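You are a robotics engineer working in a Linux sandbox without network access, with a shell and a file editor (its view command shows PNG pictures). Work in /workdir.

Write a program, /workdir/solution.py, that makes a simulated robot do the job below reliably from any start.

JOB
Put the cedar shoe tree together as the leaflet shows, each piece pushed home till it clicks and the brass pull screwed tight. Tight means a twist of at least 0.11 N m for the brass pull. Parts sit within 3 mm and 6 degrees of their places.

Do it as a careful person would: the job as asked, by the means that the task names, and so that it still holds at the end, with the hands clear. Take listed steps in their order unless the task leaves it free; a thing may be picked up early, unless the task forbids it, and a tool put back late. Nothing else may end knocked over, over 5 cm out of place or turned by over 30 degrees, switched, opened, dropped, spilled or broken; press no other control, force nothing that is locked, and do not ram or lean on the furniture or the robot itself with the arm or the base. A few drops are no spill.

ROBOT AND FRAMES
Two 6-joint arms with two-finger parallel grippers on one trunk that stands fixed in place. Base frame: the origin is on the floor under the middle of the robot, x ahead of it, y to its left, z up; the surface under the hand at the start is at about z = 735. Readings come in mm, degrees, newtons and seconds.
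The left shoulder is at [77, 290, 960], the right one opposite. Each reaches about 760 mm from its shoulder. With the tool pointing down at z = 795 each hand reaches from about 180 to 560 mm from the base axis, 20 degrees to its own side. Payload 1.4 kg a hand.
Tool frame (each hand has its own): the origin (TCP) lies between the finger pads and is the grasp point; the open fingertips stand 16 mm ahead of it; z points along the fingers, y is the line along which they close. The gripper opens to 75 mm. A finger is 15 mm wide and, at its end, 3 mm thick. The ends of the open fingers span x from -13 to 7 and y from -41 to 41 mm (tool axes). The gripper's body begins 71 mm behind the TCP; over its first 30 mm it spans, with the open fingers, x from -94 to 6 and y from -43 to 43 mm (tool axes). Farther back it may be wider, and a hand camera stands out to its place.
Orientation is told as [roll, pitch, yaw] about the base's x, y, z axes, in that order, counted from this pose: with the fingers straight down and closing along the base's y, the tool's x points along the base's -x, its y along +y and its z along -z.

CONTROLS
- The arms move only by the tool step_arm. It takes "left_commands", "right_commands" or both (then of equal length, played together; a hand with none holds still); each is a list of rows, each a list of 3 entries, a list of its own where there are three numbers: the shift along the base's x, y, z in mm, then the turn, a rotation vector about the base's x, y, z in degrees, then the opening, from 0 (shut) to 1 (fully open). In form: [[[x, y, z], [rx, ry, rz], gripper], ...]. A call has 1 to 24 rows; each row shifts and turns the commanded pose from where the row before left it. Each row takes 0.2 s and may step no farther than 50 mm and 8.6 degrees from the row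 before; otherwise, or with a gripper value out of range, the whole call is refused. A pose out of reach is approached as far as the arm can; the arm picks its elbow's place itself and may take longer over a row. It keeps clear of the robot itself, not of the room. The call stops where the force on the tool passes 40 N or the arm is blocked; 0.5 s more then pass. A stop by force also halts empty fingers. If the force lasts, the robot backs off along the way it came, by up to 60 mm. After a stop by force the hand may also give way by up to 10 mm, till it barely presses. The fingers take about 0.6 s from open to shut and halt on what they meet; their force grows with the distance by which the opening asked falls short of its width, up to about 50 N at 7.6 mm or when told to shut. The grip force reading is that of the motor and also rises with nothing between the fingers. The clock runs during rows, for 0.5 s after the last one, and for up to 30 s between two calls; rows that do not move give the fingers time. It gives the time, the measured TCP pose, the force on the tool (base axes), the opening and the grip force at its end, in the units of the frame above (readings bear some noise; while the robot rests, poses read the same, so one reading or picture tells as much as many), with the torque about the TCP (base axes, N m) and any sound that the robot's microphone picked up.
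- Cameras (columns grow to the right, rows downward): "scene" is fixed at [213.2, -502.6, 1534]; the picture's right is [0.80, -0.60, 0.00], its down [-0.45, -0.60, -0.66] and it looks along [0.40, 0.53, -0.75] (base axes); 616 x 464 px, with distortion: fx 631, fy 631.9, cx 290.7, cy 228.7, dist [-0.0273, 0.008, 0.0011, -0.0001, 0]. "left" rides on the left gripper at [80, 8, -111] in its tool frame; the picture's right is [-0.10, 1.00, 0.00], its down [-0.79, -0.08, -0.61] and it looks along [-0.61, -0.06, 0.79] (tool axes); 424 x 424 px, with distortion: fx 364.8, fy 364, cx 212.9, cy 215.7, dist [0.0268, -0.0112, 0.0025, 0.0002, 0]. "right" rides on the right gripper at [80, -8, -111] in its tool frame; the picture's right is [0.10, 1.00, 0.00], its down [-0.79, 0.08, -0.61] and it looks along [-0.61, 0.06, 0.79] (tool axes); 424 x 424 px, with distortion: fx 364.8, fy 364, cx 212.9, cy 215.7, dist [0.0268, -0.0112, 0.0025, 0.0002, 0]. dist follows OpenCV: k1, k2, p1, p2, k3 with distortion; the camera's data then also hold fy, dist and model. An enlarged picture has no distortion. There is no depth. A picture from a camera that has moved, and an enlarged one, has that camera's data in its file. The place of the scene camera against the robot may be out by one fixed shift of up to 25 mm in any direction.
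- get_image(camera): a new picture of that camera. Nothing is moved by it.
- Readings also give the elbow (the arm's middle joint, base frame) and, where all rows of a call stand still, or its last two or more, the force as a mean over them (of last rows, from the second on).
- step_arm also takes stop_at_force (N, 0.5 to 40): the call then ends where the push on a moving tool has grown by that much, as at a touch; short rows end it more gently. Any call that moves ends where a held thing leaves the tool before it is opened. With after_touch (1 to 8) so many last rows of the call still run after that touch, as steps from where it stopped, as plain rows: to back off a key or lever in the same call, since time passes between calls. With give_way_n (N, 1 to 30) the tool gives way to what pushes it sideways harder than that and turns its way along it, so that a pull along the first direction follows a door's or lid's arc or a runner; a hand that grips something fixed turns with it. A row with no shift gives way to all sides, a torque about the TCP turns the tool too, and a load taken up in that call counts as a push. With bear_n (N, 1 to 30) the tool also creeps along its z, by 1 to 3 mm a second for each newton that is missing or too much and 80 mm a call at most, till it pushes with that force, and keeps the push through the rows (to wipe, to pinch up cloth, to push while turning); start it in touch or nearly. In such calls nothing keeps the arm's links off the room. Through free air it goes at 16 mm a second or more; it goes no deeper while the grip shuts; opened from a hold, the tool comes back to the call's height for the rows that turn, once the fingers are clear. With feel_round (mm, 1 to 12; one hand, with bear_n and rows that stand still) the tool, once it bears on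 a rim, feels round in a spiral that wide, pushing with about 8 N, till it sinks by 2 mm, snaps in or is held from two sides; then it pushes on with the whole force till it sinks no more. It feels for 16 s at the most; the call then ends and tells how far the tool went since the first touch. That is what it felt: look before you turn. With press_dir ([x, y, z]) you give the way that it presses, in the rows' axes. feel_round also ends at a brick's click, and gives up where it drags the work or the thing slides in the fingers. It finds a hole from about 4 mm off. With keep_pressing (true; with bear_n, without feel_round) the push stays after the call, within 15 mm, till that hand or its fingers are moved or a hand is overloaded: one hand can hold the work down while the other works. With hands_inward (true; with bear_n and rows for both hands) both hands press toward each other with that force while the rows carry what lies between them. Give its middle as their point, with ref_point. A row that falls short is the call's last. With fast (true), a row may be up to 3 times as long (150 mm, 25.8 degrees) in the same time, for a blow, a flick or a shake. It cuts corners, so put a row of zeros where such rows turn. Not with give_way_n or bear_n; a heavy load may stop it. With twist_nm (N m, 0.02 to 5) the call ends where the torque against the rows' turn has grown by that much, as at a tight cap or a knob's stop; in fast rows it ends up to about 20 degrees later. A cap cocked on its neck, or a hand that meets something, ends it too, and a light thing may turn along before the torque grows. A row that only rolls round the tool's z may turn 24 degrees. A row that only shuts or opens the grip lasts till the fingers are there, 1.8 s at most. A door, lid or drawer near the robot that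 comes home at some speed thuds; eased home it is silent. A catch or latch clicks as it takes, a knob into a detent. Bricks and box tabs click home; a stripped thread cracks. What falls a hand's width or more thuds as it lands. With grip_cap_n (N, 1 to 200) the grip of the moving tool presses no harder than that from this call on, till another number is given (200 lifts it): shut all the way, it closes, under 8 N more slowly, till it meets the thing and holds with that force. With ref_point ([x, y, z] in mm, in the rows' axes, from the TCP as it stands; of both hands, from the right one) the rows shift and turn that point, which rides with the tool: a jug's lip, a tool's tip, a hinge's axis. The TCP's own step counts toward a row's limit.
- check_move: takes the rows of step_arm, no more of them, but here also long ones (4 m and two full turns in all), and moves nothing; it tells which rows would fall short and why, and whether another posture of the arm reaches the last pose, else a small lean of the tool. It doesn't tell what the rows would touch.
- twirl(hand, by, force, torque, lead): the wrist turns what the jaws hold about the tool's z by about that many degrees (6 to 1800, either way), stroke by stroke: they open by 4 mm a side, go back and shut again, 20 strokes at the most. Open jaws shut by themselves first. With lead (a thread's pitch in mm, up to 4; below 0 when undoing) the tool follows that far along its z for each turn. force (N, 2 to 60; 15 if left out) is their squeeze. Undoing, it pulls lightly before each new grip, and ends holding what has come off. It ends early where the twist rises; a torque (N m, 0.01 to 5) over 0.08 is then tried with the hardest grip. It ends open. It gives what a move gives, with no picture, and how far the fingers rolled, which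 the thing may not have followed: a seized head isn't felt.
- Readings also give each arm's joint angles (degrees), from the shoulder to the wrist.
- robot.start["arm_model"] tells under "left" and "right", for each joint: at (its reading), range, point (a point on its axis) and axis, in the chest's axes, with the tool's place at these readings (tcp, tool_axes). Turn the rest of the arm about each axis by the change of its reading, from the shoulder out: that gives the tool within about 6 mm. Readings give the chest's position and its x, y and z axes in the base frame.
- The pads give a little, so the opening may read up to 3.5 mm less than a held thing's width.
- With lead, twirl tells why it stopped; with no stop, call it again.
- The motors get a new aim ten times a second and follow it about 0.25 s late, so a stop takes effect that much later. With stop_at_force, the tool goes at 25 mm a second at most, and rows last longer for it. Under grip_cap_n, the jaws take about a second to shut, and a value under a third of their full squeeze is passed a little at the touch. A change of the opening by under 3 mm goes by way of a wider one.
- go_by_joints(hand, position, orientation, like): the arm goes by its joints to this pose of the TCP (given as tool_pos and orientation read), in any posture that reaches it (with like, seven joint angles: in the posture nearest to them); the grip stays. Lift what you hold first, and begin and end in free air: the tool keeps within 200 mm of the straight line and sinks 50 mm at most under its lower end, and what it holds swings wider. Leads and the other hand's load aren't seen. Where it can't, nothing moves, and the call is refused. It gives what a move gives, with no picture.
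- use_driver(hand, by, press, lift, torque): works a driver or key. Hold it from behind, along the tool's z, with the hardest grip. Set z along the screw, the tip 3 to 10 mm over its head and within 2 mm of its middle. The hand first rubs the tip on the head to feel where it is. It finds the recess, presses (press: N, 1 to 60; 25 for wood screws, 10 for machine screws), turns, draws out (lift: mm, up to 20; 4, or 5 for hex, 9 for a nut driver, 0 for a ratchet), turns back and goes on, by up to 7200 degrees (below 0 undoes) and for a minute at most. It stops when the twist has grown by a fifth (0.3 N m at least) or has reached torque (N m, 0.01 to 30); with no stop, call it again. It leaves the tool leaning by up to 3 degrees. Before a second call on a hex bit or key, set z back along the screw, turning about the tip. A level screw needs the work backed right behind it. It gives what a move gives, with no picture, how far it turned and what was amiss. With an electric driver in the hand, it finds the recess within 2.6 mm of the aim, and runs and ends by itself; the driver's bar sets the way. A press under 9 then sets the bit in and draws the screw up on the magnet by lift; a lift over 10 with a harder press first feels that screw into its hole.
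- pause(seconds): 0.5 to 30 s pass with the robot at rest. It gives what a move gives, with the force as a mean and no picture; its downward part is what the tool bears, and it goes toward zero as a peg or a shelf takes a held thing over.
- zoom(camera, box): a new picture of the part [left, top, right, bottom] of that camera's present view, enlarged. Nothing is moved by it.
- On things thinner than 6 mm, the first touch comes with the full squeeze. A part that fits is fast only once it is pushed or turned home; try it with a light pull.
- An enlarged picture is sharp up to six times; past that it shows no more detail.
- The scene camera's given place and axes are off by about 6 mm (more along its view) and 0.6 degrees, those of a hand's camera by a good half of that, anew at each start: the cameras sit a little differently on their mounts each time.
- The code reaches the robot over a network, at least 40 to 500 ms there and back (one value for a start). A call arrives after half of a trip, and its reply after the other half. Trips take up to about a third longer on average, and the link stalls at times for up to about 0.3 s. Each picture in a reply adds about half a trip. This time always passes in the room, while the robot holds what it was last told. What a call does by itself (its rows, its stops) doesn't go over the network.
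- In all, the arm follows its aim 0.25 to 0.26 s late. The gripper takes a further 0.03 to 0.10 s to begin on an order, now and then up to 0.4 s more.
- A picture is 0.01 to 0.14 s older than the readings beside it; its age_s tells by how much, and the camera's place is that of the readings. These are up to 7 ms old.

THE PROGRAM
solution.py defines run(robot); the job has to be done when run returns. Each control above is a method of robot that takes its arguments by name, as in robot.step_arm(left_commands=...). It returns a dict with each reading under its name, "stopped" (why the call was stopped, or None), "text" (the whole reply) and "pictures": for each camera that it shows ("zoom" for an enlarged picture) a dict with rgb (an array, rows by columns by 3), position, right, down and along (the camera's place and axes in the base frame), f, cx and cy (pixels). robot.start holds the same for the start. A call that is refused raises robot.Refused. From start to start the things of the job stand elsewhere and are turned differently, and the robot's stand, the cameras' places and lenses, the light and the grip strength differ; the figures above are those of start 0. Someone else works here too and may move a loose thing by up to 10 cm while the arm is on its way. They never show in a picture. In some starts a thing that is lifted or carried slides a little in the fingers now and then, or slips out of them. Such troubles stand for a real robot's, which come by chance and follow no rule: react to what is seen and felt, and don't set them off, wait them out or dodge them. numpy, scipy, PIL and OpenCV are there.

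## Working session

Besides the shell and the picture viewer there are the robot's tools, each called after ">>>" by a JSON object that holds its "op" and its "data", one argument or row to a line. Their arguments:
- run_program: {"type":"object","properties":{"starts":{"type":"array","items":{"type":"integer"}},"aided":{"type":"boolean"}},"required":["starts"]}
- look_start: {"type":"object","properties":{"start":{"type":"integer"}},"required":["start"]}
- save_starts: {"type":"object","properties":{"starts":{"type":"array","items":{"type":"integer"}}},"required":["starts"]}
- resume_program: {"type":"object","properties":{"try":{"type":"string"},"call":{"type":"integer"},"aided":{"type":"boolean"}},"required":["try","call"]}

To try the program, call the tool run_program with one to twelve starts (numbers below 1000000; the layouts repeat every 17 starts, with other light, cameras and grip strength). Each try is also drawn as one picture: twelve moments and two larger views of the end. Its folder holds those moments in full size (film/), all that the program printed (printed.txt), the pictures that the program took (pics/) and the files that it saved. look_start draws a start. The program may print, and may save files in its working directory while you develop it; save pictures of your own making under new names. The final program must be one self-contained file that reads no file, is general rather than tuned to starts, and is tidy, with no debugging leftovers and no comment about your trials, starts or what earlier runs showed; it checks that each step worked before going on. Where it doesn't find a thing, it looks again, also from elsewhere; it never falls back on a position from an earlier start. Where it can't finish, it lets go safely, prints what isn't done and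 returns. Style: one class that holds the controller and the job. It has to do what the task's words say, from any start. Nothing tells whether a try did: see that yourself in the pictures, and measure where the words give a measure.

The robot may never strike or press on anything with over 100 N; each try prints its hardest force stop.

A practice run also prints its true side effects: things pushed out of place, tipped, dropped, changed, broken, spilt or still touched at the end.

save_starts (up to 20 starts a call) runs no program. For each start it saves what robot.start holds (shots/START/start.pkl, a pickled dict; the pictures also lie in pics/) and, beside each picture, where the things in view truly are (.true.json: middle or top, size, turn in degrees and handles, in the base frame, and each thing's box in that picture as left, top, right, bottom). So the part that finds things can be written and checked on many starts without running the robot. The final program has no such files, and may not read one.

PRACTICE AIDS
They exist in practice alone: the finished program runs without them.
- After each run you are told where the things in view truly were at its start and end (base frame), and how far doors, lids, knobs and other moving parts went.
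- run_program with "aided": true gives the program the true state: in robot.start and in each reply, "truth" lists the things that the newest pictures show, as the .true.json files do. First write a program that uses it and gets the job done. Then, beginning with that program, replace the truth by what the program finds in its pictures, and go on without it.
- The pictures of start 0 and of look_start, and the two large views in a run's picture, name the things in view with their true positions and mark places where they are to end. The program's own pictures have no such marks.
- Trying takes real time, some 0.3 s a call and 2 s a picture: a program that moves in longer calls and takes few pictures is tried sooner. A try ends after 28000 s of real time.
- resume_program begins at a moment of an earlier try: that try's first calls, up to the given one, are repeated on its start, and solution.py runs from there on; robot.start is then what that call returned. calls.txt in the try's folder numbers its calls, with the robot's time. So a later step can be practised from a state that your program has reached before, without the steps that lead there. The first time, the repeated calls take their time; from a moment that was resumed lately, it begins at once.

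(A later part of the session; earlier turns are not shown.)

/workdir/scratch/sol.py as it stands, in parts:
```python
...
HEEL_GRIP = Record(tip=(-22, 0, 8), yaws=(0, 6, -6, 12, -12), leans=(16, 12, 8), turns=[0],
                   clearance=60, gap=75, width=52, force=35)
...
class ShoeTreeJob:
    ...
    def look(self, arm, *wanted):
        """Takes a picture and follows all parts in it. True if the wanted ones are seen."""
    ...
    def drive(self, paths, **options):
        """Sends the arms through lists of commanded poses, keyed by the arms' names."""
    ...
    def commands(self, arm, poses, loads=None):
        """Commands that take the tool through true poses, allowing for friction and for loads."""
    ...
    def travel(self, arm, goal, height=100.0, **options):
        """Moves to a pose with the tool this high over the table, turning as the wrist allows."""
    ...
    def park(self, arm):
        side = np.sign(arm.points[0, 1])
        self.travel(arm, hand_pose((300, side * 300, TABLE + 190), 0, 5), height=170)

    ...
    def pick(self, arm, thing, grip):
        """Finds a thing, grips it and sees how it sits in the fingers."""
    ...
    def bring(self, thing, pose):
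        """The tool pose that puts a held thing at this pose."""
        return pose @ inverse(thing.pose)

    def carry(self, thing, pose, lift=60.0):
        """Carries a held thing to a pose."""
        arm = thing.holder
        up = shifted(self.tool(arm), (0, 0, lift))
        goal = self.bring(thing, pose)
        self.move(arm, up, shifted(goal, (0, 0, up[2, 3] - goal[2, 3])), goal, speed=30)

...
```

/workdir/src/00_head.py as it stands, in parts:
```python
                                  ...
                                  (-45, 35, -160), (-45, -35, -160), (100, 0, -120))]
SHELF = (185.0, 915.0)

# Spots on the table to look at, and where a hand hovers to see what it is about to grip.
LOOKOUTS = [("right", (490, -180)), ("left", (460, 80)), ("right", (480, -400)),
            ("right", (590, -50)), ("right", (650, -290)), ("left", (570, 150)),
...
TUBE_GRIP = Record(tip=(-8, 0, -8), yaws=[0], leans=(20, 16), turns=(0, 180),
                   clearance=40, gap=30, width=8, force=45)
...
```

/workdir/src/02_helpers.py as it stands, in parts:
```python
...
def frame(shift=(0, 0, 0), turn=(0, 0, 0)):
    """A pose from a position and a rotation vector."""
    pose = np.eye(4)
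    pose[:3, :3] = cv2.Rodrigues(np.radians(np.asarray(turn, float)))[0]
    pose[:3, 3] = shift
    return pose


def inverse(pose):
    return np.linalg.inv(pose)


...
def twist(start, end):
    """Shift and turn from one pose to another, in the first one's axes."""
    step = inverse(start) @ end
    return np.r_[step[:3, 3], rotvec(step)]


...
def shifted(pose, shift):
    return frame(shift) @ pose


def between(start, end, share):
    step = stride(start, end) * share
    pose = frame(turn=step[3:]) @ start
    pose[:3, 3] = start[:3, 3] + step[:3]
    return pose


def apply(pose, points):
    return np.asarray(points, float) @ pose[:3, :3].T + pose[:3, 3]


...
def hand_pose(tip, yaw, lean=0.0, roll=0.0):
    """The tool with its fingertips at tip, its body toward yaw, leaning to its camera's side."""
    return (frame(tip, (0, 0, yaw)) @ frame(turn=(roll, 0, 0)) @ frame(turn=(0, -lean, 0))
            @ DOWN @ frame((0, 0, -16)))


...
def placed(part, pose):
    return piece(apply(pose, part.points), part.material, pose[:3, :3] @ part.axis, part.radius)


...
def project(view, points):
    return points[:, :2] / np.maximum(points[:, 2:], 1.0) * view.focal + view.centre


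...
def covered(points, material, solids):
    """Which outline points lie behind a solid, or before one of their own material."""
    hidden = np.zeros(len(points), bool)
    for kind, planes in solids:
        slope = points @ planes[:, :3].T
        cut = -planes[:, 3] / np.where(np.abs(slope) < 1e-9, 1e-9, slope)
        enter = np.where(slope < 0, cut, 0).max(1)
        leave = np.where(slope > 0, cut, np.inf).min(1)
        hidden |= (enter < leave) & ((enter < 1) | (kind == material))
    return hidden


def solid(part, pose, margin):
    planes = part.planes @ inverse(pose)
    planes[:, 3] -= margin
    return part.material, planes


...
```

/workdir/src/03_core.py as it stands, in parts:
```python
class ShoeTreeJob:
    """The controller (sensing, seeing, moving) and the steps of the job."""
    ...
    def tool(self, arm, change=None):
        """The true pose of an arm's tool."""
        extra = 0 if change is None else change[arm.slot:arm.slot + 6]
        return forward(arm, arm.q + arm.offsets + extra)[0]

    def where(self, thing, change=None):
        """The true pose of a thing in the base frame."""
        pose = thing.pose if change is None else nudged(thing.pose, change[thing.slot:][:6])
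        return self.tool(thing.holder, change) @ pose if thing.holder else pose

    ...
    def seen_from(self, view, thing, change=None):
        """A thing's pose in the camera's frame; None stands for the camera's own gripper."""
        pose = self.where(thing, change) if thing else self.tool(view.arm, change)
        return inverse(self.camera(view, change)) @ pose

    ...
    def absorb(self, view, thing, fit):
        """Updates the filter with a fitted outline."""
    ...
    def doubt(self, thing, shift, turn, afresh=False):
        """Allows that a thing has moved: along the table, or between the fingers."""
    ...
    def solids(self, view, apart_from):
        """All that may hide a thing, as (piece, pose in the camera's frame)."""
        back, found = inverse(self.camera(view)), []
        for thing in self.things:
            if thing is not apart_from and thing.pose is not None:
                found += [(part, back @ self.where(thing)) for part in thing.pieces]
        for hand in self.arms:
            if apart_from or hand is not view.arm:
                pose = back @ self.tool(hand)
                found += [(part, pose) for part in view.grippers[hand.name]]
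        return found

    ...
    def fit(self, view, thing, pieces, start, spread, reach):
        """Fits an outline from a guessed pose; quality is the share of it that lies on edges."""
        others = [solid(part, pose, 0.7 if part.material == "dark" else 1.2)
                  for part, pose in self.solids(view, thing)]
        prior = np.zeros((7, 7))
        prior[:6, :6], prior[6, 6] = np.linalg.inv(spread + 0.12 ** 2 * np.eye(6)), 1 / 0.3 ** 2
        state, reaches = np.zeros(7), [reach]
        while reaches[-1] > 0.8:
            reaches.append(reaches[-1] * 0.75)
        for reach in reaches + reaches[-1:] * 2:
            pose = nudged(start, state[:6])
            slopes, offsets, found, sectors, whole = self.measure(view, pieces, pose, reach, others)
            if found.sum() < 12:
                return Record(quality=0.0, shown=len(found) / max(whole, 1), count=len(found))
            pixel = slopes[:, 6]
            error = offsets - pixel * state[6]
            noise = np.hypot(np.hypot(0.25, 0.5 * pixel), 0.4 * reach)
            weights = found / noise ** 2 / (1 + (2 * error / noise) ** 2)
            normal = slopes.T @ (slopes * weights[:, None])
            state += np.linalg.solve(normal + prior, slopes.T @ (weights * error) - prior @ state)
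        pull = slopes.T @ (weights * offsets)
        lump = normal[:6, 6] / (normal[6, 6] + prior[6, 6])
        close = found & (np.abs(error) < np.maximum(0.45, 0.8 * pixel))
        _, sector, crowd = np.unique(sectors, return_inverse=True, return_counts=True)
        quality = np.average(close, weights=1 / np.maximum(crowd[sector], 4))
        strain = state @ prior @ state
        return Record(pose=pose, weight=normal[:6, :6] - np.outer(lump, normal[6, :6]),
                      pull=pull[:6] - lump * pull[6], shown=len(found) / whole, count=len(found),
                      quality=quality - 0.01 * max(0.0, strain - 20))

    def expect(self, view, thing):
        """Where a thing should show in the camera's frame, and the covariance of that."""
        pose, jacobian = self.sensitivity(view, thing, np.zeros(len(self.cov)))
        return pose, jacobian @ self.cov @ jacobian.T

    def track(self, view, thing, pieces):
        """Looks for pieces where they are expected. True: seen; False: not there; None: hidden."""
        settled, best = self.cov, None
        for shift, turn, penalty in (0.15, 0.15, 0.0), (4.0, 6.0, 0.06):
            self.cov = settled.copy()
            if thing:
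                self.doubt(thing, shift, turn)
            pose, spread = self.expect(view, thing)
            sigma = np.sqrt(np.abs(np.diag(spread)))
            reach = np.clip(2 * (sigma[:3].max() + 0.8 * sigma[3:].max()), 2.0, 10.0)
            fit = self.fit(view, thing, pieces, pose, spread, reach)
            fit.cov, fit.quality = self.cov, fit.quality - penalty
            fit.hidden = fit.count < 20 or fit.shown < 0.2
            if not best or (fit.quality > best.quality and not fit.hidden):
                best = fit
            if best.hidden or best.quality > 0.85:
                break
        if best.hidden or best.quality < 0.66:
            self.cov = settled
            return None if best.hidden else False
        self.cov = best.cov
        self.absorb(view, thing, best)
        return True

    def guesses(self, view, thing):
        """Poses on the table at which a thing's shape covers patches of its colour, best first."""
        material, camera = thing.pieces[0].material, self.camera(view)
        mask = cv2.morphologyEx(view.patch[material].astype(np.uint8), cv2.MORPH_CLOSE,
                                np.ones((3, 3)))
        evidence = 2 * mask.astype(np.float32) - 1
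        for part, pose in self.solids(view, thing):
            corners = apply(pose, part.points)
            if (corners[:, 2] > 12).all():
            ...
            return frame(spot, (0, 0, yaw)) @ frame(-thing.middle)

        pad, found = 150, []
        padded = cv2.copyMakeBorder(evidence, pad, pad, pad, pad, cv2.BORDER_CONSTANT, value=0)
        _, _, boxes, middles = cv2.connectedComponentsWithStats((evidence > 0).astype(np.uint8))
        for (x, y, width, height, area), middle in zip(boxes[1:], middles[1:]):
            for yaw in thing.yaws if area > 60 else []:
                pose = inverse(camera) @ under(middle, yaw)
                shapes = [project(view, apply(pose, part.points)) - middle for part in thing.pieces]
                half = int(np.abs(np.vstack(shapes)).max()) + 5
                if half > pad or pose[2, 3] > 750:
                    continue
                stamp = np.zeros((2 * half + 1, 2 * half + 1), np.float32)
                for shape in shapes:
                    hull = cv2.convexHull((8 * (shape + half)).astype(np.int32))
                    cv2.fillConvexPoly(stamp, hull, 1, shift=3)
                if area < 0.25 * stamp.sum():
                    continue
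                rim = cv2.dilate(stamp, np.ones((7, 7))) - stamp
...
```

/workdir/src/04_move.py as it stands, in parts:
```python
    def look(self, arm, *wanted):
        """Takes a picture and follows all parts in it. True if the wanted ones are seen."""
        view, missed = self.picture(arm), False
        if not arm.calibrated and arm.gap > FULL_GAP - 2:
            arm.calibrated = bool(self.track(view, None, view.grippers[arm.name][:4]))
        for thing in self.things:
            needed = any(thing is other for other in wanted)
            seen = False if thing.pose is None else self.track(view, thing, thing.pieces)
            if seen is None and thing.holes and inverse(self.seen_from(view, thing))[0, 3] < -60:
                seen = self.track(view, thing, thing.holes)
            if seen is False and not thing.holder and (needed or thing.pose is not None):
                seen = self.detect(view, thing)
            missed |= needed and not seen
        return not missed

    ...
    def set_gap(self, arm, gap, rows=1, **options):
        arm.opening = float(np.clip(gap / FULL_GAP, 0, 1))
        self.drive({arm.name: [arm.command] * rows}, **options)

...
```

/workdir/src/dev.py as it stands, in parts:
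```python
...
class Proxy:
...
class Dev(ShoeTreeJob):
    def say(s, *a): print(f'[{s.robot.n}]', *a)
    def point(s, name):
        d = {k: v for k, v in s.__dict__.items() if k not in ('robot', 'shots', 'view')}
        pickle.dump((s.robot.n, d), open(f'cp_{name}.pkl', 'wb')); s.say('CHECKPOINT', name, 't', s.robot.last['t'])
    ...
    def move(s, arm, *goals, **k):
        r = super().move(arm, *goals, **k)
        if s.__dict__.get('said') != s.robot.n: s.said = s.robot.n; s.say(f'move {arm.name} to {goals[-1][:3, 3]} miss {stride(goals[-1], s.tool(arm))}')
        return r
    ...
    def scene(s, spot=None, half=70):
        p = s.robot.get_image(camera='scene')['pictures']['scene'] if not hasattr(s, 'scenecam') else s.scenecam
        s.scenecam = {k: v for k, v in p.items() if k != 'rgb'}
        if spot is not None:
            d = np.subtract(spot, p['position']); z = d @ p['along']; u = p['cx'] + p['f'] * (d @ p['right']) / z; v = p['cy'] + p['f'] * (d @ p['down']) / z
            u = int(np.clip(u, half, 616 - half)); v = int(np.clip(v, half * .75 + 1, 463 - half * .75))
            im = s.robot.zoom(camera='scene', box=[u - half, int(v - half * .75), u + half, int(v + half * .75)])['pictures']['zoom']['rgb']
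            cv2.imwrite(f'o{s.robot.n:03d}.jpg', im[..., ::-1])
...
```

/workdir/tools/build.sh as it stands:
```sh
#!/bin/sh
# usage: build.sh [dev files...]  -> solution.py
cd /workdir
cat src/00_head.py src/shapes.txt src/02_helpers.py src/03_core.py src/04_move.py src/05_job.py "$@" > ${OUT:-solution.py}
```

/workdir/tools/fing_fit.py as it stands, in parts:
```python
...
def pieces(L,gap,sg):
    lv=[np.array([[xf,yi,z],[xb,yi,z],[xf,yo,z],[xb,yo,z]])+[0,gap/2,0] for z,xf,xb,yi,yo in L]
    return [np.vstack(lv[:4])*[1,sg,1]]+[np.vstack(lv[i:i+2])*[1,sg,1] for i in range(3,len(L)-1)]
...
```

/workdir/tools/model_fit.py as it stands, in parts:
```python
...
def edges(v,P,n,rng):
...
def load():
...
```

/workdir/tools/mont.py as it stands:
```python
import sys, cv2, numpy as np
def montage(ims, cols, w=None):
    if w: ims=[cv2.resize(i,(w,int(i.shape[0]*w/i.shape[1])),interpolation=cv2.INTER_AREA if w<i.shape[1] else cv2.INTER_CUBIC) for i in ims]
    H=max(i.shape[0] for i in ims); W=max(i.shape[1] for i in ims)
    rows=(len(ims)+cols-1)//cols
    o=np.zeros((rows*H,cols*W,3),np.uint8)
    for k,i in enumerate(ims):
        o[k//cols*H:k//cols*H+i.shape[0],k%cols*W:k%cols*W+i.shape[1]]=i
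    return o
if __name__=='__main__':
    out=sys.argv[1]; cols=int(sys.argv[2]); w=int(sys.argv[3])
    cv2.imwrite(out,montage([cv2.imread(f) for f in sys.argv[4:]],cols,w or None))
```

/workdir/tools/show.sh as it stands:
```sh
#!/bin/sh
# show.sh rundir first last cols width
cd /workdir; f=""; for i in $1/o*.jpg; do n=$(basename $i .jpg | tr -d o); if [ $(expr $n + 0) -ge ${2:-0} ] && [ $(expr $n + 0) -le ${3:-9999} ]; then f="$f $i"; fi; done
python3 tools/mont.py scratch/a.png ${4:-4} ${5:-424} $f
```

View /workdir/scratch/a.png

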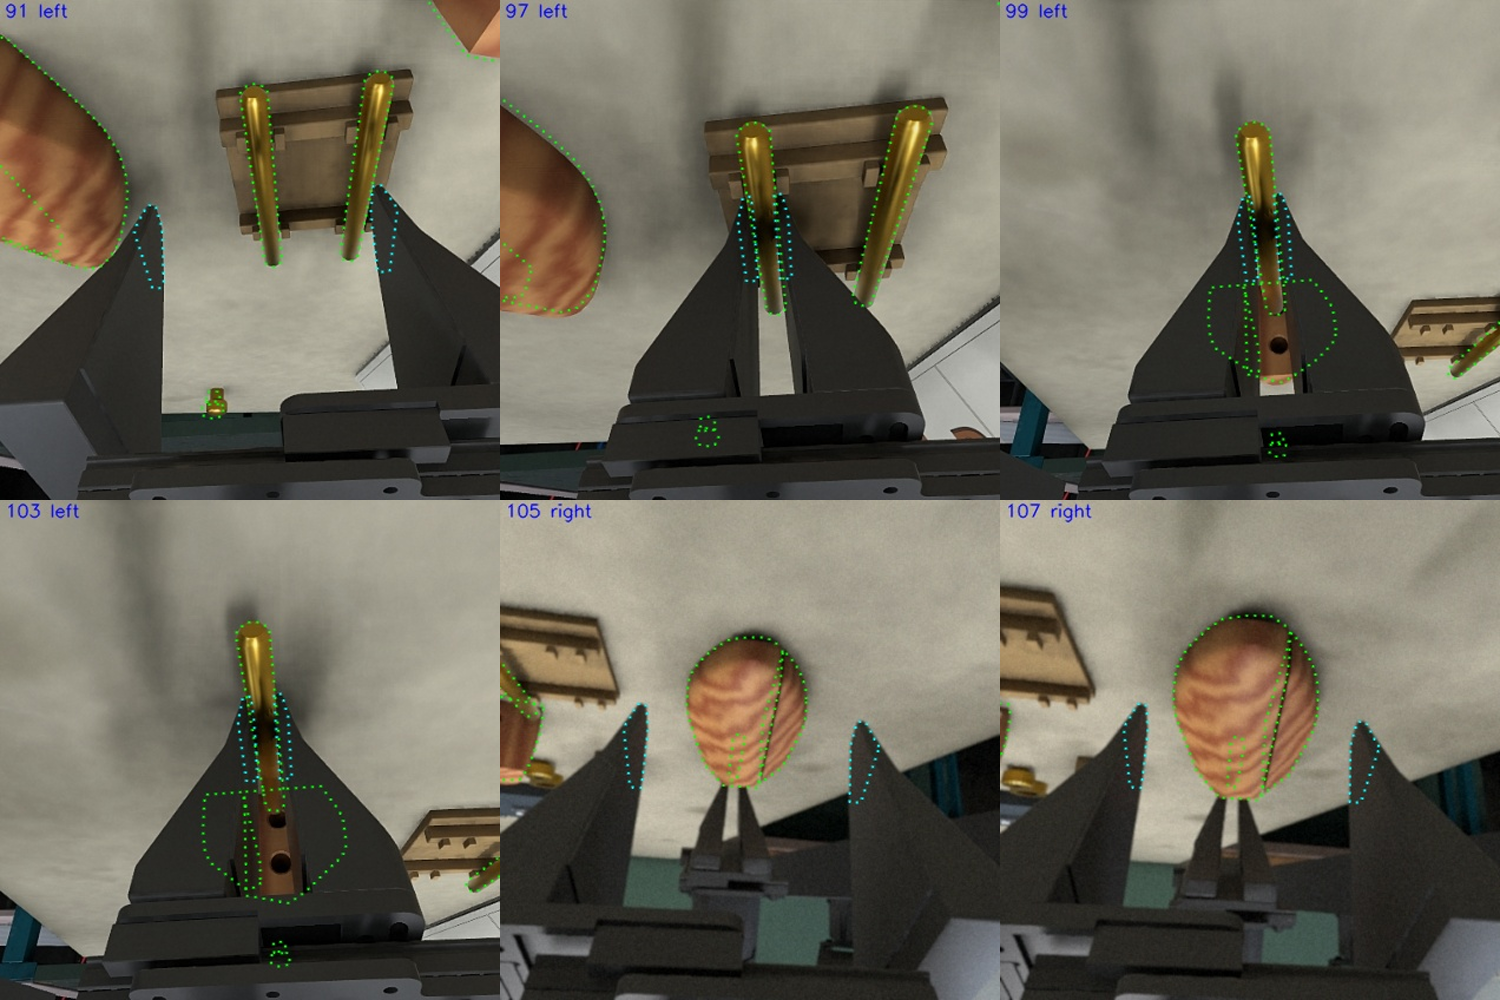

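```bash
cd /workdir; python3 - <<'E'
import re
p='src/03_core.py'; s=open(p).read()
s=s.replace("""                found += [(part, back @ self.where(thing)) for part in thing.pieces]
""","""                found += [(part, back @ self.where(thing)) for part in thing.pieces + thing.holes]
""")
s=s.replace("""        others = [solid(part, pose, 0.7 if part.material == "dark" else 1.2)
                  for part, pose in self.solids(view, thing)]
""","""        others = [solid(part, pose, MARGINS[part.material])
                  for part, pose in self.solids(view, thing)]
""")
s=s.replace("fit.hidden = fit.count < 20 or fit.shown < 0.2","fit.hidden = fit.count < 15 or fit.shown < 0.2")
open(p,'w').write(s)
p='src/02_helpers.py'; s=open(p).read()
s=s.replace("""    \"\"\"Which outline points lie behind a solid, or before one of their own material.\"\"\"""","""    \"\"\"Which outline points lie behind a solid, or before a hole or their own material.\"\"\"""")
s=s.replace("((enter < 1) | (kind == material))","((enter < 1) | (kind in (material, \"hole\")))")
open(p,'w').write(s)
p='src/00_head.py'; s=open(p).read()
s=s.replace("""SHELF = (185.0, 915.0)
""","""SHELF = (185.0, 915.0)
# How far beyond its outline a solid of each kind is taken to hide edges.
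MARGINS = {"wood": 1.2, "brass": 1.2, "dark": 0.7, "hole": 2.5}
""")
open(p,'w').write(s)
E
cat >> src/dev.py <<'E'
def refresh(job):
    new = ShoeTreeJob(Proxy(type('R', (), dict(start=pickle.load(open('/workdir/shots/2/start.pkl', 'rb')), Refused=None))))
    for t in job.things:
        n = [o for o in new.things if o.name == t.name][0]
        for k, v in n.__dict__.items():
            if k not in ('pose', 'holder'): setattr(t, k, v)
E
cat > src/x6.py <<'E'
RESUME='/workdir/runs/011_start2/cp_end.pkl'
def rel(j,t):
    T=inverse(j.where(j.toe))@j.where(t); r=np.r_[apply(T,[53.5,0,0]),np.degrees(T[1:3,0])]; j.say('REL tip,yaw,pitch', r); return r
def hold(j,force=14):
    R=j.right
    fork=hand_pose((90,0,23),180,38)
    R.opening=1
    j.travel(R,j.where(j.toe)@fork@frame((10,0,-70)))
    j.look(R,j.toe)
    R.opening=26/75
    j.move(R,shifted(j.where(j.toe)@fork,(0,0,10)),speed=15,corrections=2)
    j.look(R)
    goal=j.where(j.toe)@fork
    F=j.where(j.toe)[:3,:3]@np.array([-0.26,0,-0.97]); tip=apply(goal,[0,0,12])
    j.drive({'right':j.commands(R,[goal]*7,[(F*force*k,tip) for k in (0,.1,.3,.6,1,1,1)])})
    j.say('fork miss',twist(goal,j.tool(R)),'tip',apply(inverse(j.where(j.toe))@j.tool(R),[0,0,16]),j.robot.last['right_force'],R.gap)
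def experiment(j):
    refresh(j)
    R,L=j.right,j.left
    j.toe.pieces=j.toe.pieces+j.wing.pieces; j.wing.pose=None; j.things=[t for t in j.things if t is not j.wing]
    for t in j.tubes: t.pose=t.pose@frame(turn=(0,0,180)); j.doubt(t,5,5,afresh=True)
    j.park(R)
    t=j.tubes[1]
    j.pick(L,t,TUBE_GRIP); j.point('tube')
    seat=lambda d,z=14,y=1: j.where(j.toe)@frame((d-53.5,y,z))
    j.carry(t,seat(-30,30,55),lift=40)
    j.look(L,t,j.toe); rel(j,t); j.point('beside')
    hold(j); j.doubt(j.toe,1.5,1.5)
    j.look(L,t,j.toe); rel(j,t); j.point('held')
    j.move(L,j.bring(t,seat(-22)),speed=15,corrections=1)
    j.look(L,t,j.toe); rel(j,t)
    j.move(L,j.bring(t,seat(-5,14.5)),speed=10,corrections=2)
    j.look(L,t,j.toe); rel(j,t); j.point('before')
    j.scene(j.where(j.toe)[:3,3])
E
tools/build.sh src/dev.py src/x6.py; cat runs/011_start2/calls.txt | tail -3
```

```text
77 102.5 s step_arm
78 104.1 s step_arm
79 104.2 s get_image
```

>>> {"op": "resume_program", "data": {
  "try": "011_start2",
  "call": 79,
  "aided": true
}}

```text
start 2: the program ran to its end; ended at 147 s after 29 calls; force stops 0; side effects: wt toe is still touched; wt tube1 is still touched; picture: runs/015_start2/film.png
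truly, at the start (base frame, mm): cedar toe block middle [549.0, -249.0, 761.0], turned -168.0 degrees; cedar side wing middle [442.0, -255.0, 759.0], turned -78.0 degrees; brass tube middle [459.0, -73.0, 753.0], turned -170.0 degrees; brass tube middle [498.0, -65.0, 753.0], turned -170.0 degrees; cedar heel block middle [518.0, 44.0, 760.0], turned 18.0 degrees; brass pull middle [443.0, -459.0, 749.0], turned -68.0 degrees; pivot pin middle [430.0, 128.0, 759.0], turned 180.0 degrees; last pin middle [430.0, 180.0, 773.0], turned 180.0 degrees; pin block middle [430.0, 180.0, 749.0], turned -90.0 degrees; pivot pin middle [430.0, 232.0, 759.0], turned 180.0 degrees; tube rest middle [479.0, -69.0, 744.0], turned -80.0 degrees; knurled nut middle [505.0, 175.0, 744.0], turned 180.0 degrees; tie bar middle [567.0, 175.0, 740.0], turned -88.0 degrees; shoe tree leaflet middle [690.0, -186.0, 868.0], turned -91.0 degrees
truly, at the end (base frame, mm): cedar toe block middle [371.0, -77.0, 761.0], turned -90.0 degrees; cedar side wing middle [330.0, -81.0, 759.0], turned -67.0 degrees; brass tube middle [330.0, 35.0, 749.0], turned -170.0 degrees; brass tube middle [500.0, -65.0, 753.0], turned 10.0 degrees; cedar heel block middle [518.0, 44.0, 760.0], turned 18.0 degrees; tube rest middle [480.0, -69.0, 744.0], turned -80.0 degrees; pivot pin middle [430.0, 128.0, 759.0], turned 180.0 degrees; pin block middle [430.0, 180.0, 749.0], turned -90.0 degrees; last pin middle [430.0, 180.0, 773.0], turned 180.0 degrees; pivot pin middle [430.0, 232.0, 759.0], turned 180.0 degrees; knurled nut middle [505.0, 175.0, 744.0], turned 180.0 degrees; height ring middle [505.0, 235.0, 741.0], turned 180.0 degrees; tie bar middle [567.0, 175.0, 740.0], turned -88.0 degrees; shoe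 tree leaflet middle [690.0, -186.0, 868.0], turned -91.0 degrees
truth [-3.9  6.7  0. ] 
[91] track left heel block: True q=[1.0] shown=0.27 n=56 [ 0.3 -0.2 -0.2 -0.   0.  -0. ] vs truth [-3.5  6.6  0. ] 
[91] track left first tube: True q=[0.72, 0.78] shown=0.48 n=38 [-0.8  0.5  0.8  0.2 -0.2  0. ] 
[91] track left second tube held: True q=[0.99] shown=0.59 n=74 [-0.  -0.1  0.3 -0.   0.4 -0.2] 
[91] REL tip,yaw,pitch [-29.5  56.4  29.   -0.   -0.4]
[91] CHECKPOINT beside t 125.4
[92] move right to [ 377.8 -164.8  819.6] miss [-1.3 -1.  -0.3 -0.3 -0.2  0.1]
[93] track right toe block: True q=[0.78, 0.74] shown=0.62 n=201 [ 1.7 -2.3 -0.6 -0.5 -0.4 -0.3] vs truth [-3.9  6.3  0. ] 
[93] track right heel block: True q=[0.42, 0.76] shown=0.28 n=38 [-4.2  0.7  1.1  0.3  0.1 -0.3] vs truth [-2.3  9.8  0. ] 
[93] track right second tube held: True q=[0.62, 0.94] shown=0.67 n=24 [ 0.3 -0.7 -0.1  0.  -2.7 -0.9] 
[96] move right to [ 364.4 -115.5  780.6] miss [ 2.3  0.7  2.3  0.2 -0.3 -0.1]
[97] track right toe block: True q=[0.74, 0.73] shown=0.48 n=162 [ 1.3  0.3  0.9 -0.  -0.1 -0.2] vs truth [-4.2  6.1  0. ] 
[97] track right second tube held: True q=[0.94] shown=0.39 n=15 [ 0.2 -0.3  0.2  0.   0.1  0. ] 
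[98] fork miss [-1.5  1.8  1.5 -0.1  0.1 -0.6] tip [87.9 -1.8 22.7] [0.9, -0.2, 12.1] 26.4
[99] track left toe block: True q=[0.99] shown=0.24 n=65 [-0.  -0.1 -0.2 -0.   0.   0.1] vs truth [-4.   6.2  0. ] 
[99] track left heel block: True q=[1.0] shown=0.26 n=54 [ 4.  -0.5  0.   0.  -0.  -0.1] vs truth [-3.8  6.   0. ] 
[99] track left first tube: True q=[0.64, 0.82] shown=0.47 n=38 [-2.8 -0.  -0.1 -0.   0.  -2.2] 
[99] track left second tube held: True q=[0.77, 1.0] shown=0.59 n=74 [-1.7  0.7  1.4 -0.   3.4  0.9] 
[99] REL tip,yaw,pitch [-31.   55.8  28.9  -0.   -1.1]
[99] CHECKPOINT held t 138.4
[101] move left to [319.4  67.7 754. ] miss [1.1 1.5 0.4 0.7 0.3 0.2]
[102] track left toe block: True q=[1.0] shown=0.49 n=24 [ 2.1 -0.7  1.2  0.1 -0.2 -0.2] vs truth [-4.4  5.2  0. ] 
[102] track left second tube held: True q=[0.88] shown=0.59 n=74 [ 0.3 -0.  -0.5  0.  -0.  -0. ] 
[102] REL tip,yaw,pitch [-25.    2.6  11.8   0.4  -0.9]
[105] move left to [323.   51.5 755. ] miss [-1.4 -0.5 -0.8 -0.2  0.1  0.1]
[106] track left toe block: True q=[1.0] shown=0.31 n=15 [ 0.1  0.3  0.1  0.  -0.   0. ] vs truth [-4.4  5.2  0. ] 
[106] track left second tube held: True q=[0.99] shown=0.54 n=67 [ 0.   0.  -0.   0.   0.   0.1] 
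[106] REL tip,yaw,pitch [-5.1 -1.4 13.9  0.1  0.1]
[106] CHECKPOINT before t 146.5
[108] CHECKPOINT end t 146.5
```

```bash
cd /workdir; ls runs/015_start2; head -30 runs/015_start2/printed.txt; tools/show.sh runs/015_start2 89 108 3 480
```

```text
calls.txt
cp_before.pkl
cp_beside.pkl
cp_end.pkl
cp_held.pkl
cp_tube.pkl
film
film.png
log.pkl
o082.jpg
o084.jpg
o089.jpg
o091.jpg
o093.jpg
o097.jpg
o099.jpg
o102.jpg
o106.jpg
o108.jpg
pics
printed.txt
solution.py
v082.pkl
v084.pkl
v089.pkl
v091.pkl
v093.pkl
v097.pkl
v099.pkl
v102.pkl
v106.pkl
[80] move right to [ 298.6 -300.   940.9] miss [-0.8  0.4  0.9  0.1 -0.5  0.4]
[81] move left to [441.9  -0.9 840.8] miss [ 2.2 -0.1  3.7 -0.2 -0.4 -0. ]
[82] track left toe block: True q=[0.98] shown=0.38 n=162 [ 3.6  0.6 -0.7  0.5 -0.7 -0.3] vs truth [-3.5  6.6  0. ] 
[82] track left heel block: True q=[1.0] shown=0.26 n=55 [ 0.8 -0.2  0.6  0.2  0.1  0.4] vs truth [-2.8  6.6  0. ] 
[82] track left first tube: True q=[0.81, 0.81] shown=1.00 n=129 [-1.2  0.6  0.3  0.1 -0.1  0.6] 
[82] track left second tube: True q=[0.82, 0.81] shown=1.00 n=126 [-0.8  0.9  0.   0.  -0.   0.6] 
[83] move left to [449.5 -41.8 797.6] miss [ 1.3  2.   1.  -0.3  0.1  0. ]
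[84] track left toe block: True q=[0.98] shown=0.27 n=150 [ 0.8  0.7 -0.7  0.1 -0.2  0.3] vs truth [-3.7  7.   0. ] 
[84] track left first tube: True q=[0.79, 0.77] shown=1.00 n=147 [-1.   0.2  0.4  0.1 -0.   0. ] 
[84] track left second tube: True q=[0.76, 0.91] shown=1.00 n=143 [-0.6 -0.   0.1  0.  -0.   0. ] 
[85] move left to [449.3 -42.6 792.9] miss [ 2.1 -0.   0.8 -0.2 -0.2  0.1]
[87] move left to [451.5 -54.3 760. ] miss [-0.4  0.3  0.   0.1  0.1 -0.1]
[88] gap left 0 -> 7.8 force 48.1
[89] track left first tube: False q=[0.62, 0.6] shown=0.93 n=126  
[89] detect left first tube: False  
[89] track left second tube held: True q=[0.74, 0.79] shown=0.60 n=77 [ 0.5  0.   0.5  0.  -0.5  0.1] 
[89] CHECKPOINT tube t 121.9
[90] move left to [369.2  90.2 771.4] miss [ 0.3  0.  -1.6  0.  -0.   0. ]
[91] track left toe block: True q=[0.99] shown=0.24 n=66 [-0.7 -2.4 -0.9 -0.1  0.1 -0.2] vs truth [-3.9  6.7  0. ] 
[91] track left heel block: True q=[1.0] shown=0.27 n=56 [ 0.3 -0.2 -0.2 -0.   0.  -0. ] vs truth [-3.5  6.6  0. ] 
[91] track left first tube: True q=[0.72, 0.78] shown=0.48 n=38 [-0.8  0.5  0.8  0.2 -0.2  0. ] 
[91] track left second tube held: True q=[0.99] shown=0.59 n=74 [-0.  -0.1  0.3 -0.   0.4 -0.2] 
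[91] REL tip,yaw,pitch [-29.5  56.4  29.   -0.   -0.4]
[91] CHECKPOINT beside t 125.4
[92] move right to [ 377.8 -164.8  819.6] miss [-1.3 -1.  -0.3 -0.3 -0.2  0.1]
[93] track right toe block: True q=[0.78, 0.74] shown=0.62 n=201 [ 1.7 -2.3 -0.6 -0.5 -0.4 -0.3] vs truth [-3.9  6.3  0. ] 
[93] track right heel block: True q=[0.42, 0.76] shown=0.28 n=38 [-4.2  0.7  1.1  0.3  0.1 -0.3] vs truth [-2.3  9.8  0. ] 
[93] track right second tube held: True q=[0.62, 0.94] shown=0.67 n=24 [ 0.3 -0.7 -0.1  0.  -2.7 -0.9] 
[96] move right to [ 364.4 -115.5  780.6] miss [ 2.3  0.7  2.3  0.2 -0.3 -0.1]
[97] track right toe block: True q=[0.74, 0.73] shown=0.48 n=162 [ 1.3  0.3  0.9 -0.  -0.1 -0.2] vs truth [-4.2  6.1  0. ] 
```

View /workdir/scratch/a.png

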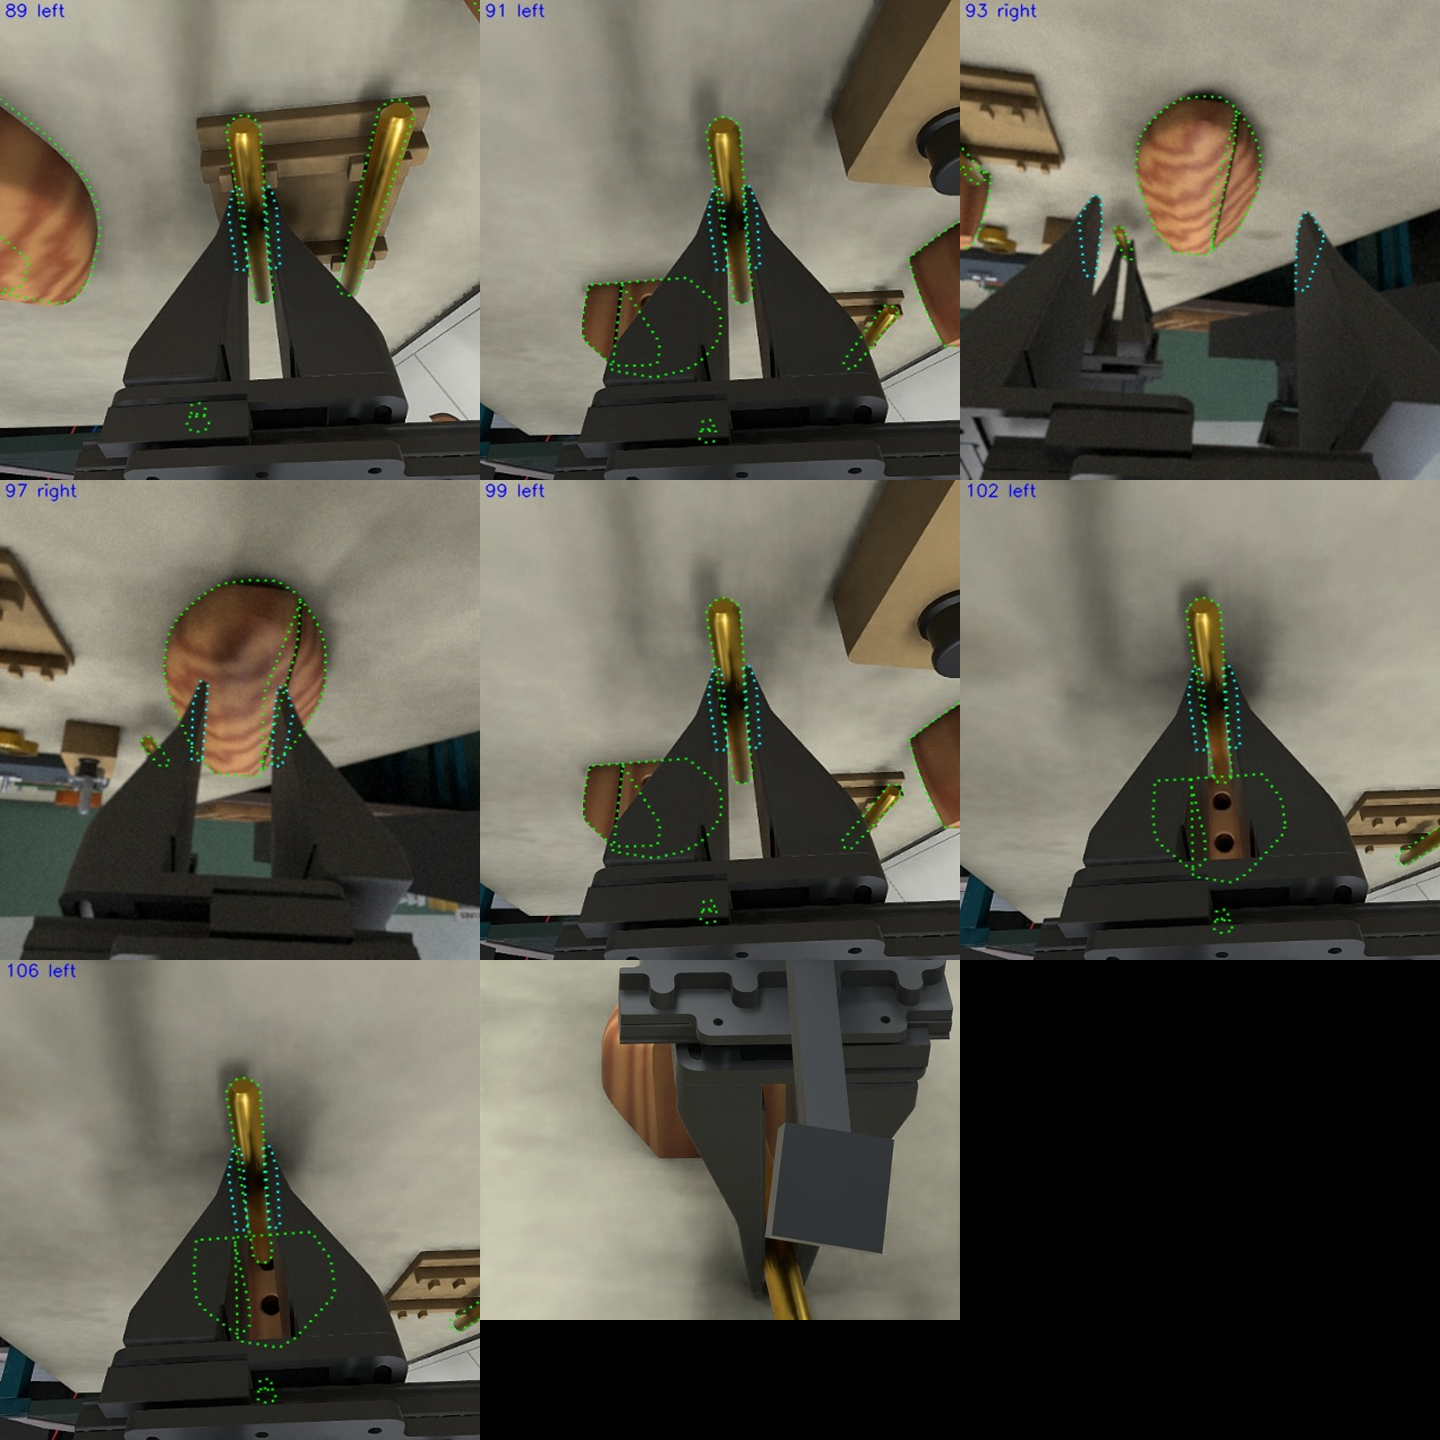

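```bash
cd /workdir; cat > src/x7.py <<'E'
RESUME='/workdir/runs/015_start2/cp_before.pkl'
def rel(j,t):
    T=inverse(j.where(j.toe))@j.where(t); r=np.r_[apply(T,[53.5,0,0]),np.degrees(T[1:3,0])]; return r
def experiment(j):
    R,L=j.right,j.left
    t=j.tubes[1]; toe=j.where(j.toe)
    seat=lambda d,z=14,y=1: toe@frame((d-53.5,y,z))
    force,clicks=0,j.clicks
    r0=j.tool(R)
    for i in range(30):
        d=rel(j,t)[0]
        goal=seat(d+4,14.3)
        path=j.commands(L,[j.bring(t,goal)],[(force*toe[:3,0],goal[:3,3])])
        j.drive({'left':[between(L.command,path[0],.5)]+path*3})
        r=rel(j,t)
        j.say('F',force,'rel',r,'read',np.array(j.robot.last['left_force'])@toe[:3,:3],'right',(apply(j.tool(R),[0,0,16])-apply(r0,[0,0,16]))@toe[:3,:3])
        if j.clicks>clicks or force>16 or r[0]>45: break
        if r[0]-d<1.5: force+=2
    j.point('pushed')
    j.doubt(t,2,2); j.doubt(j.toe,2,2); j.look(L,t,j.toe); j.say(rel(j,t))
    j.scene(j.where(j.toe)[:3,3])
E
tools/build.sh src/dev.py src/x7.py
```

```text
(no output)
```

>>> {"op": "resume_program", "data": {
  "try": "015_start2",
  "call": 106,
  "aided": true
}}

```text
start 2: the program ran to its end; ended at 157 s after 10 calls; force stops 0; side effects: wt toe is still touched; wt tube1 is still touched; picture: runs/016_start2/film.png
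truly, at the start (base frame, mm): cedar toe block middle [549.0, -249.0, 761.0], turned -168.0 degrees; cedar side wing middle [442.0, -255.0, 759.0], turned -78.0 degrees; brass tube middle [459.0, -73.0, 753.0], turned -170.0 degrees; brass tube middle [498.0, -65.0, 753.0], turned -170.0 degrees; cedar heel block middle [518.0, 44.0, 760.0], turned 18.0 degrees; brass pull middle [443.0, -459.0, 749.0], turned -68.0 degrees; pivot pin middle [430.0, 128.0, 759.0], turned 180.0 degrees; last pin middle [430.0, 180.0, 773.0], turned 180.0 degrees; pin block middle [430.0, 180.0, 749.0], turned -90.0 degrees; pivot pin middle [430.0, 232.0, 759.0], turned 180.0 degrees; tube rest middle [479.0, -69.0, 744.0], turned -80.0 degrees; knurled nut middle [505.0, 175.0, 744.0], turned 180.0 degrees; tie bar middle [567.0, 175.0, 740.0], turned -88.0 degrees; shoe tree leaflet middle [690.0, -186.0, 868.0], turned -91.0 degrees
truly, at the end (base frame, mm): cedar toe block middle [371.0, -77.0, 761.0], turned -85.0 degrees; cedar side wing middle [329.0, -81.0, 759.0], turned -41.0 degrees; brass tube middle [337.0, 12.0, 749.0], turned -166.0 degrees; brass tube middle [500.0, -65.0, 753.0], turned 10.0 degrees; cedar heel block middle [518.0, 44.0, 760.0], turned 18.0 degrees; tube rest middle [480.0, -69.0, 744.0], turned -80.0 degrees; pivot pin middle [430.0, 128.0, 759.0], turned 180.0 degrees; pin block middle [430.0, 180.0, 749.0], turned -90.0 degrees; last pin middle [430.0, 180.0, 773.0], turned 180.0 degrees; knurled nut middle [505.0, 175.0, 744.0], turned 180.0 degrees; pivot pin middle [430.0, 232.0, 759.0], turned 180.0 degrees; height ring middle [505.0, 235.0, 741.0], turned 180.0 degrees; tie bar middle [567.0, 175.0, 740.0], turned -88.0 degrees; shoe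 tree leaflet middle [690.0, -186.0, 868.0], turned -91.0 degrees
[107] F 0 rel [ 0.6  1.1 14.7 -0.2  0.1] read [-0.9 -0.9  0.9] right [0.3 0.  0. ]
[108] F 0 rel [ 5.   1.1 13.7 -0.4 -0.1] read [-1.2  0.2 -0.2] right [0.2 0.  0. ]
[109] F 0 rel [10.   0.9 13.7 -0.4  0. ] read [-1.  -1.3  1.1] right [ 0.2 -0.   0. ]
[110] F 0 rel [13.8  1.4 13.8 -0.4 -0.1] read [-1.4 -0.5 -0.6] right [ 0.2 -0.   0. ]
[111] F 0 rel [17.   1.3 13.8 -0.5 -0.2] read [-0.9 -0.3  0.1] right [ 0.2 -0.   0. ]
[112] F 0 rel [18.2  0.9 13.5 -0.  -0.7] read [-1.5 -0.2 -0.3] right [ 0.2 -0.   0. ]
  [113] step_arm: heard: snap 
[113] F 2 rel [20.1  1.3 14.   0.1 -0.8] read [-3.8  0.   2.4] right [ 0.3 -0.1  0. ]
[113] CHECKPOINT pushed t 156.4
[114] track left toe block: True q=[0.9] shown=0.47 n=23 [ 1.8  0.2  0.6  0.1 -0.1 -0.2] vs truth [-4.6  4.4  0. ] 
[114] track left second tube held: True q=[1.0] shown=0.48 n=59 [-0.3 -0.   0.1 -0.   0.3 -0.1] 
[114] [18.   0.6 13.2  0.3 -1.1]
[116] CHECKPOINT end t 156.4
```

```bash
cd /workdir; python3 - <<'E'
p='src/03_core.py'; s=open(p).read()
old=s[s.index("    def track(self, view, thing, pieces):"):s.index("    def guesses(self")]
new='''    def track(self, view, thing, pieces, needed=True):
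        """Looks for pieces where they are expected. True: seen; False: not there; None: hidden."""
        settled, best = self.cov, None
        for shift, turn, penalty in [(0.15, 0.15, 0.0), (4.0, 6.0, 0.06)][:1 + needed]:
            self.cov = settled.copy()
            if thing:
                self.doubt(thing, shift, turn)
            pose, spread = self.expect(view, thing)
            sigma = np.sqrt(np.abs(np.diag(spread)))
            reach = np.clip(2 * (sigma[:3].max() + 0.8 * sigma[3:].max()), 2.0, 10.0)
            fit = self.fit(view, thing, pieces, pose, spread, reach)
            fit.cov, fit.quality = self.cov, fit.quality - penalty
            fit.hidden = fit.count < (14 if needed else 40) or fit.shown < 0.2
            if not best or (fit.quality > best.quality and not fit.hidden):
                best = fit
            if best.hidden or best.quality > 0.85:
                break
        if best.hidden or best.quality < (0.6 if needed else 0.8):
            self.cov = settled
            return None if best.hidden else False
        self.cov = best.cov
        self.absorb(view, thing, best)
        return True

'''
s=s.replace(old,new)
s=s.replace("""                shapes = [project(view, apply(pose, part.points)) - middle for part in thing.pieces]
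""","""                shapes = [project(view, apply(pose, part.points)) - middle
                          for part in thing.pieces[:2]]
""")
open(p,'w').write(s)
p='src/04_move.py'; s=open(p).read()
s=s.replace("""            seen = False if thing.pose is None else self.track(view, thing, thing.pieces)
            if seen is None and thing.holes and inverse(self.seen_from(view, thing))[0, 3] < -60:
                seen = self.track(view, thing, thing.holes)
""","""            seen = False if thing.pose is None else self.track(view, thing, thing.pieces, needed)
            if seen is None and thing.holes and inverse(self.seen_from(view, thing))[0, 3] < -60:
                seen = self.track(view, thing, thing.holes, needed)
""")
open(p,'w').write(s)
E
cat > src/x8.py <<'E'
RESUME='/workdir/runs/016_start2/cp_end.pkl'
def rel(j,t,seat):
    return twist(j.where(j.toe)@seat,j.where(t))
def hold(j,force=12):
    R=j.right
    fork=hand_pose((90,0,23),180,38)
    R.opening=1
    j.travel(R,j.where(j.toe)@fork@frame((10,0,-70)))
    j.look(R,j.toe)
    R.opening=26/75
    j.move(R,shifted(j.where(j.toe)@fork,(0,0,10)),speed=15,corrections=2)
    goal=j.where(j.toe)@fork
    F=j.where(j.toe)[:3,:3]@np.array([-0.26,0,-0.97]); tip=apply(goal,[0,0,12])
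    j.drive({'right':j.commands(R,[goal]*7,[(F*force*k,tip) for k in (0,.1,.3,.6,1,1,1)])})
    j.say('fork miss',twist(goal,j.tool(R)),'tip',apply(inverse(j.where(j.toe))@j.tool(R),[0,0,16]),j.robot.last['right_force'],R.gap)
def unhold(j):
    R=j.right
    j.move(R,shifted(j.tool(R),(0,0,40)),speed=15); j.park(R)
def step(j,t,seat,force,ahead,point):
    L=j.left; home=j.where(j.toe)@seat
    d=rel(j,t,seat)[0]
    goal=home@frame((d+ahead,0,0.3))
    path=j.commands(L,[j.bring(t,goal)],[(force*home[:3,0],apply(goal,point))])
    j.drive({'left':[between(L.command,path[0],.5)]+path*3})
    r=rel(j,t,seat); j.say('F',force,'rel',r,'read',np.array(j.robot.last['left_force'])@home[:3,:3])
    return r[0]-d
def push(j,t,seat,point=(0,0,0)):
    force,clicks=0,j.clicks
    for i in range(30):
        if step(j,t,seat,force,4,point)<1.5: force+=2
        if j.clicks>clicks or force>14 or rel(j,t,seat)[0]>15: break
    return force
def attach(j,t,seat):
    j.toe.pieces=j.toe.pieces+[placed(p,seat) for p in t.pieces]; j.things=[o for o in j.things if o is not t]; t.holder=None
def experiment(j):
    R,L=j.right,j.left
    t=j.tubes[1]; seat=frame((18-53.5,1,14))
    for f in 4,6,8,4,0,-2,-3,0: step(j,t,seat,f,0,(0,0,0))
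    j.look(L,t,j.toe); j.say(rel(j,t,seat))
    attach(j,t,seat)
    j.set_gap(L,30); j.move(L,j.tool(L)@frame((0,0,-55)),speed=20); L.opening=1; j.move(L,j.tool(L)@frame((25,0,-40)))
    j.look(L,j.toe); unhold(j); j.point('one')
    t=j.tubes[0]; seat=frame((18-53.5,1,36))
    j.pick(L,t,TUBE_GRIP)
    j.carry(t,j.where(j.toe)@seat@frame((-110,0,10)),lift=50); j.look(L,t); j.point('tube2')
    hold(j); j.doubt(j.toe,1.5,1.5)
    j.move(L,j.bring(t,j.where(j.toe)@seat@frame((-40,0,0))),speed=15,corrections=1)
    j.look(L,t,j.toe); j.say(rel(j,t,seat))
    j.move(L,j.bring(t,j.where(j.toe)@seat@frame((-23,0,.5))),speed=10,corrections=2)
    j.look(L,t,j.toe); j.say(rel(j,t,seat)); j.point('before2')
    f=push(j,t,seat); step(j,t,seat,f+3,0,(0,0,0)); step(j,t,seat,0,0,(0,0,0))
    j.look(L,t,j.toe); j.say(rel(j,t,seat))
    attach(j,t,seat)
    j.set_gap(L,30); j.move(L,j.tool(L)@frame((0,0,-55)),speed=20); L.opening=1; j.move(L,j.tool(L)@frame((25,0,-40)))
    j.look(L,j.toe); unhold(j); j.point('two')
    t=j.heel; seat=frame((-71,-2.2,0))
    j.pick(L,t,HEEL_GRIP); j.point('heel')
    j.carry(t,j.where(j.toe)@seat@frame((-50,0,6)),lift=40); j.look(L,t,j.toe); j.say(rel(j,t,seat)); j.point('heelnear')
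E
tools/build.sh src/dev.py src/x8.py
```

```text
(no output)
```

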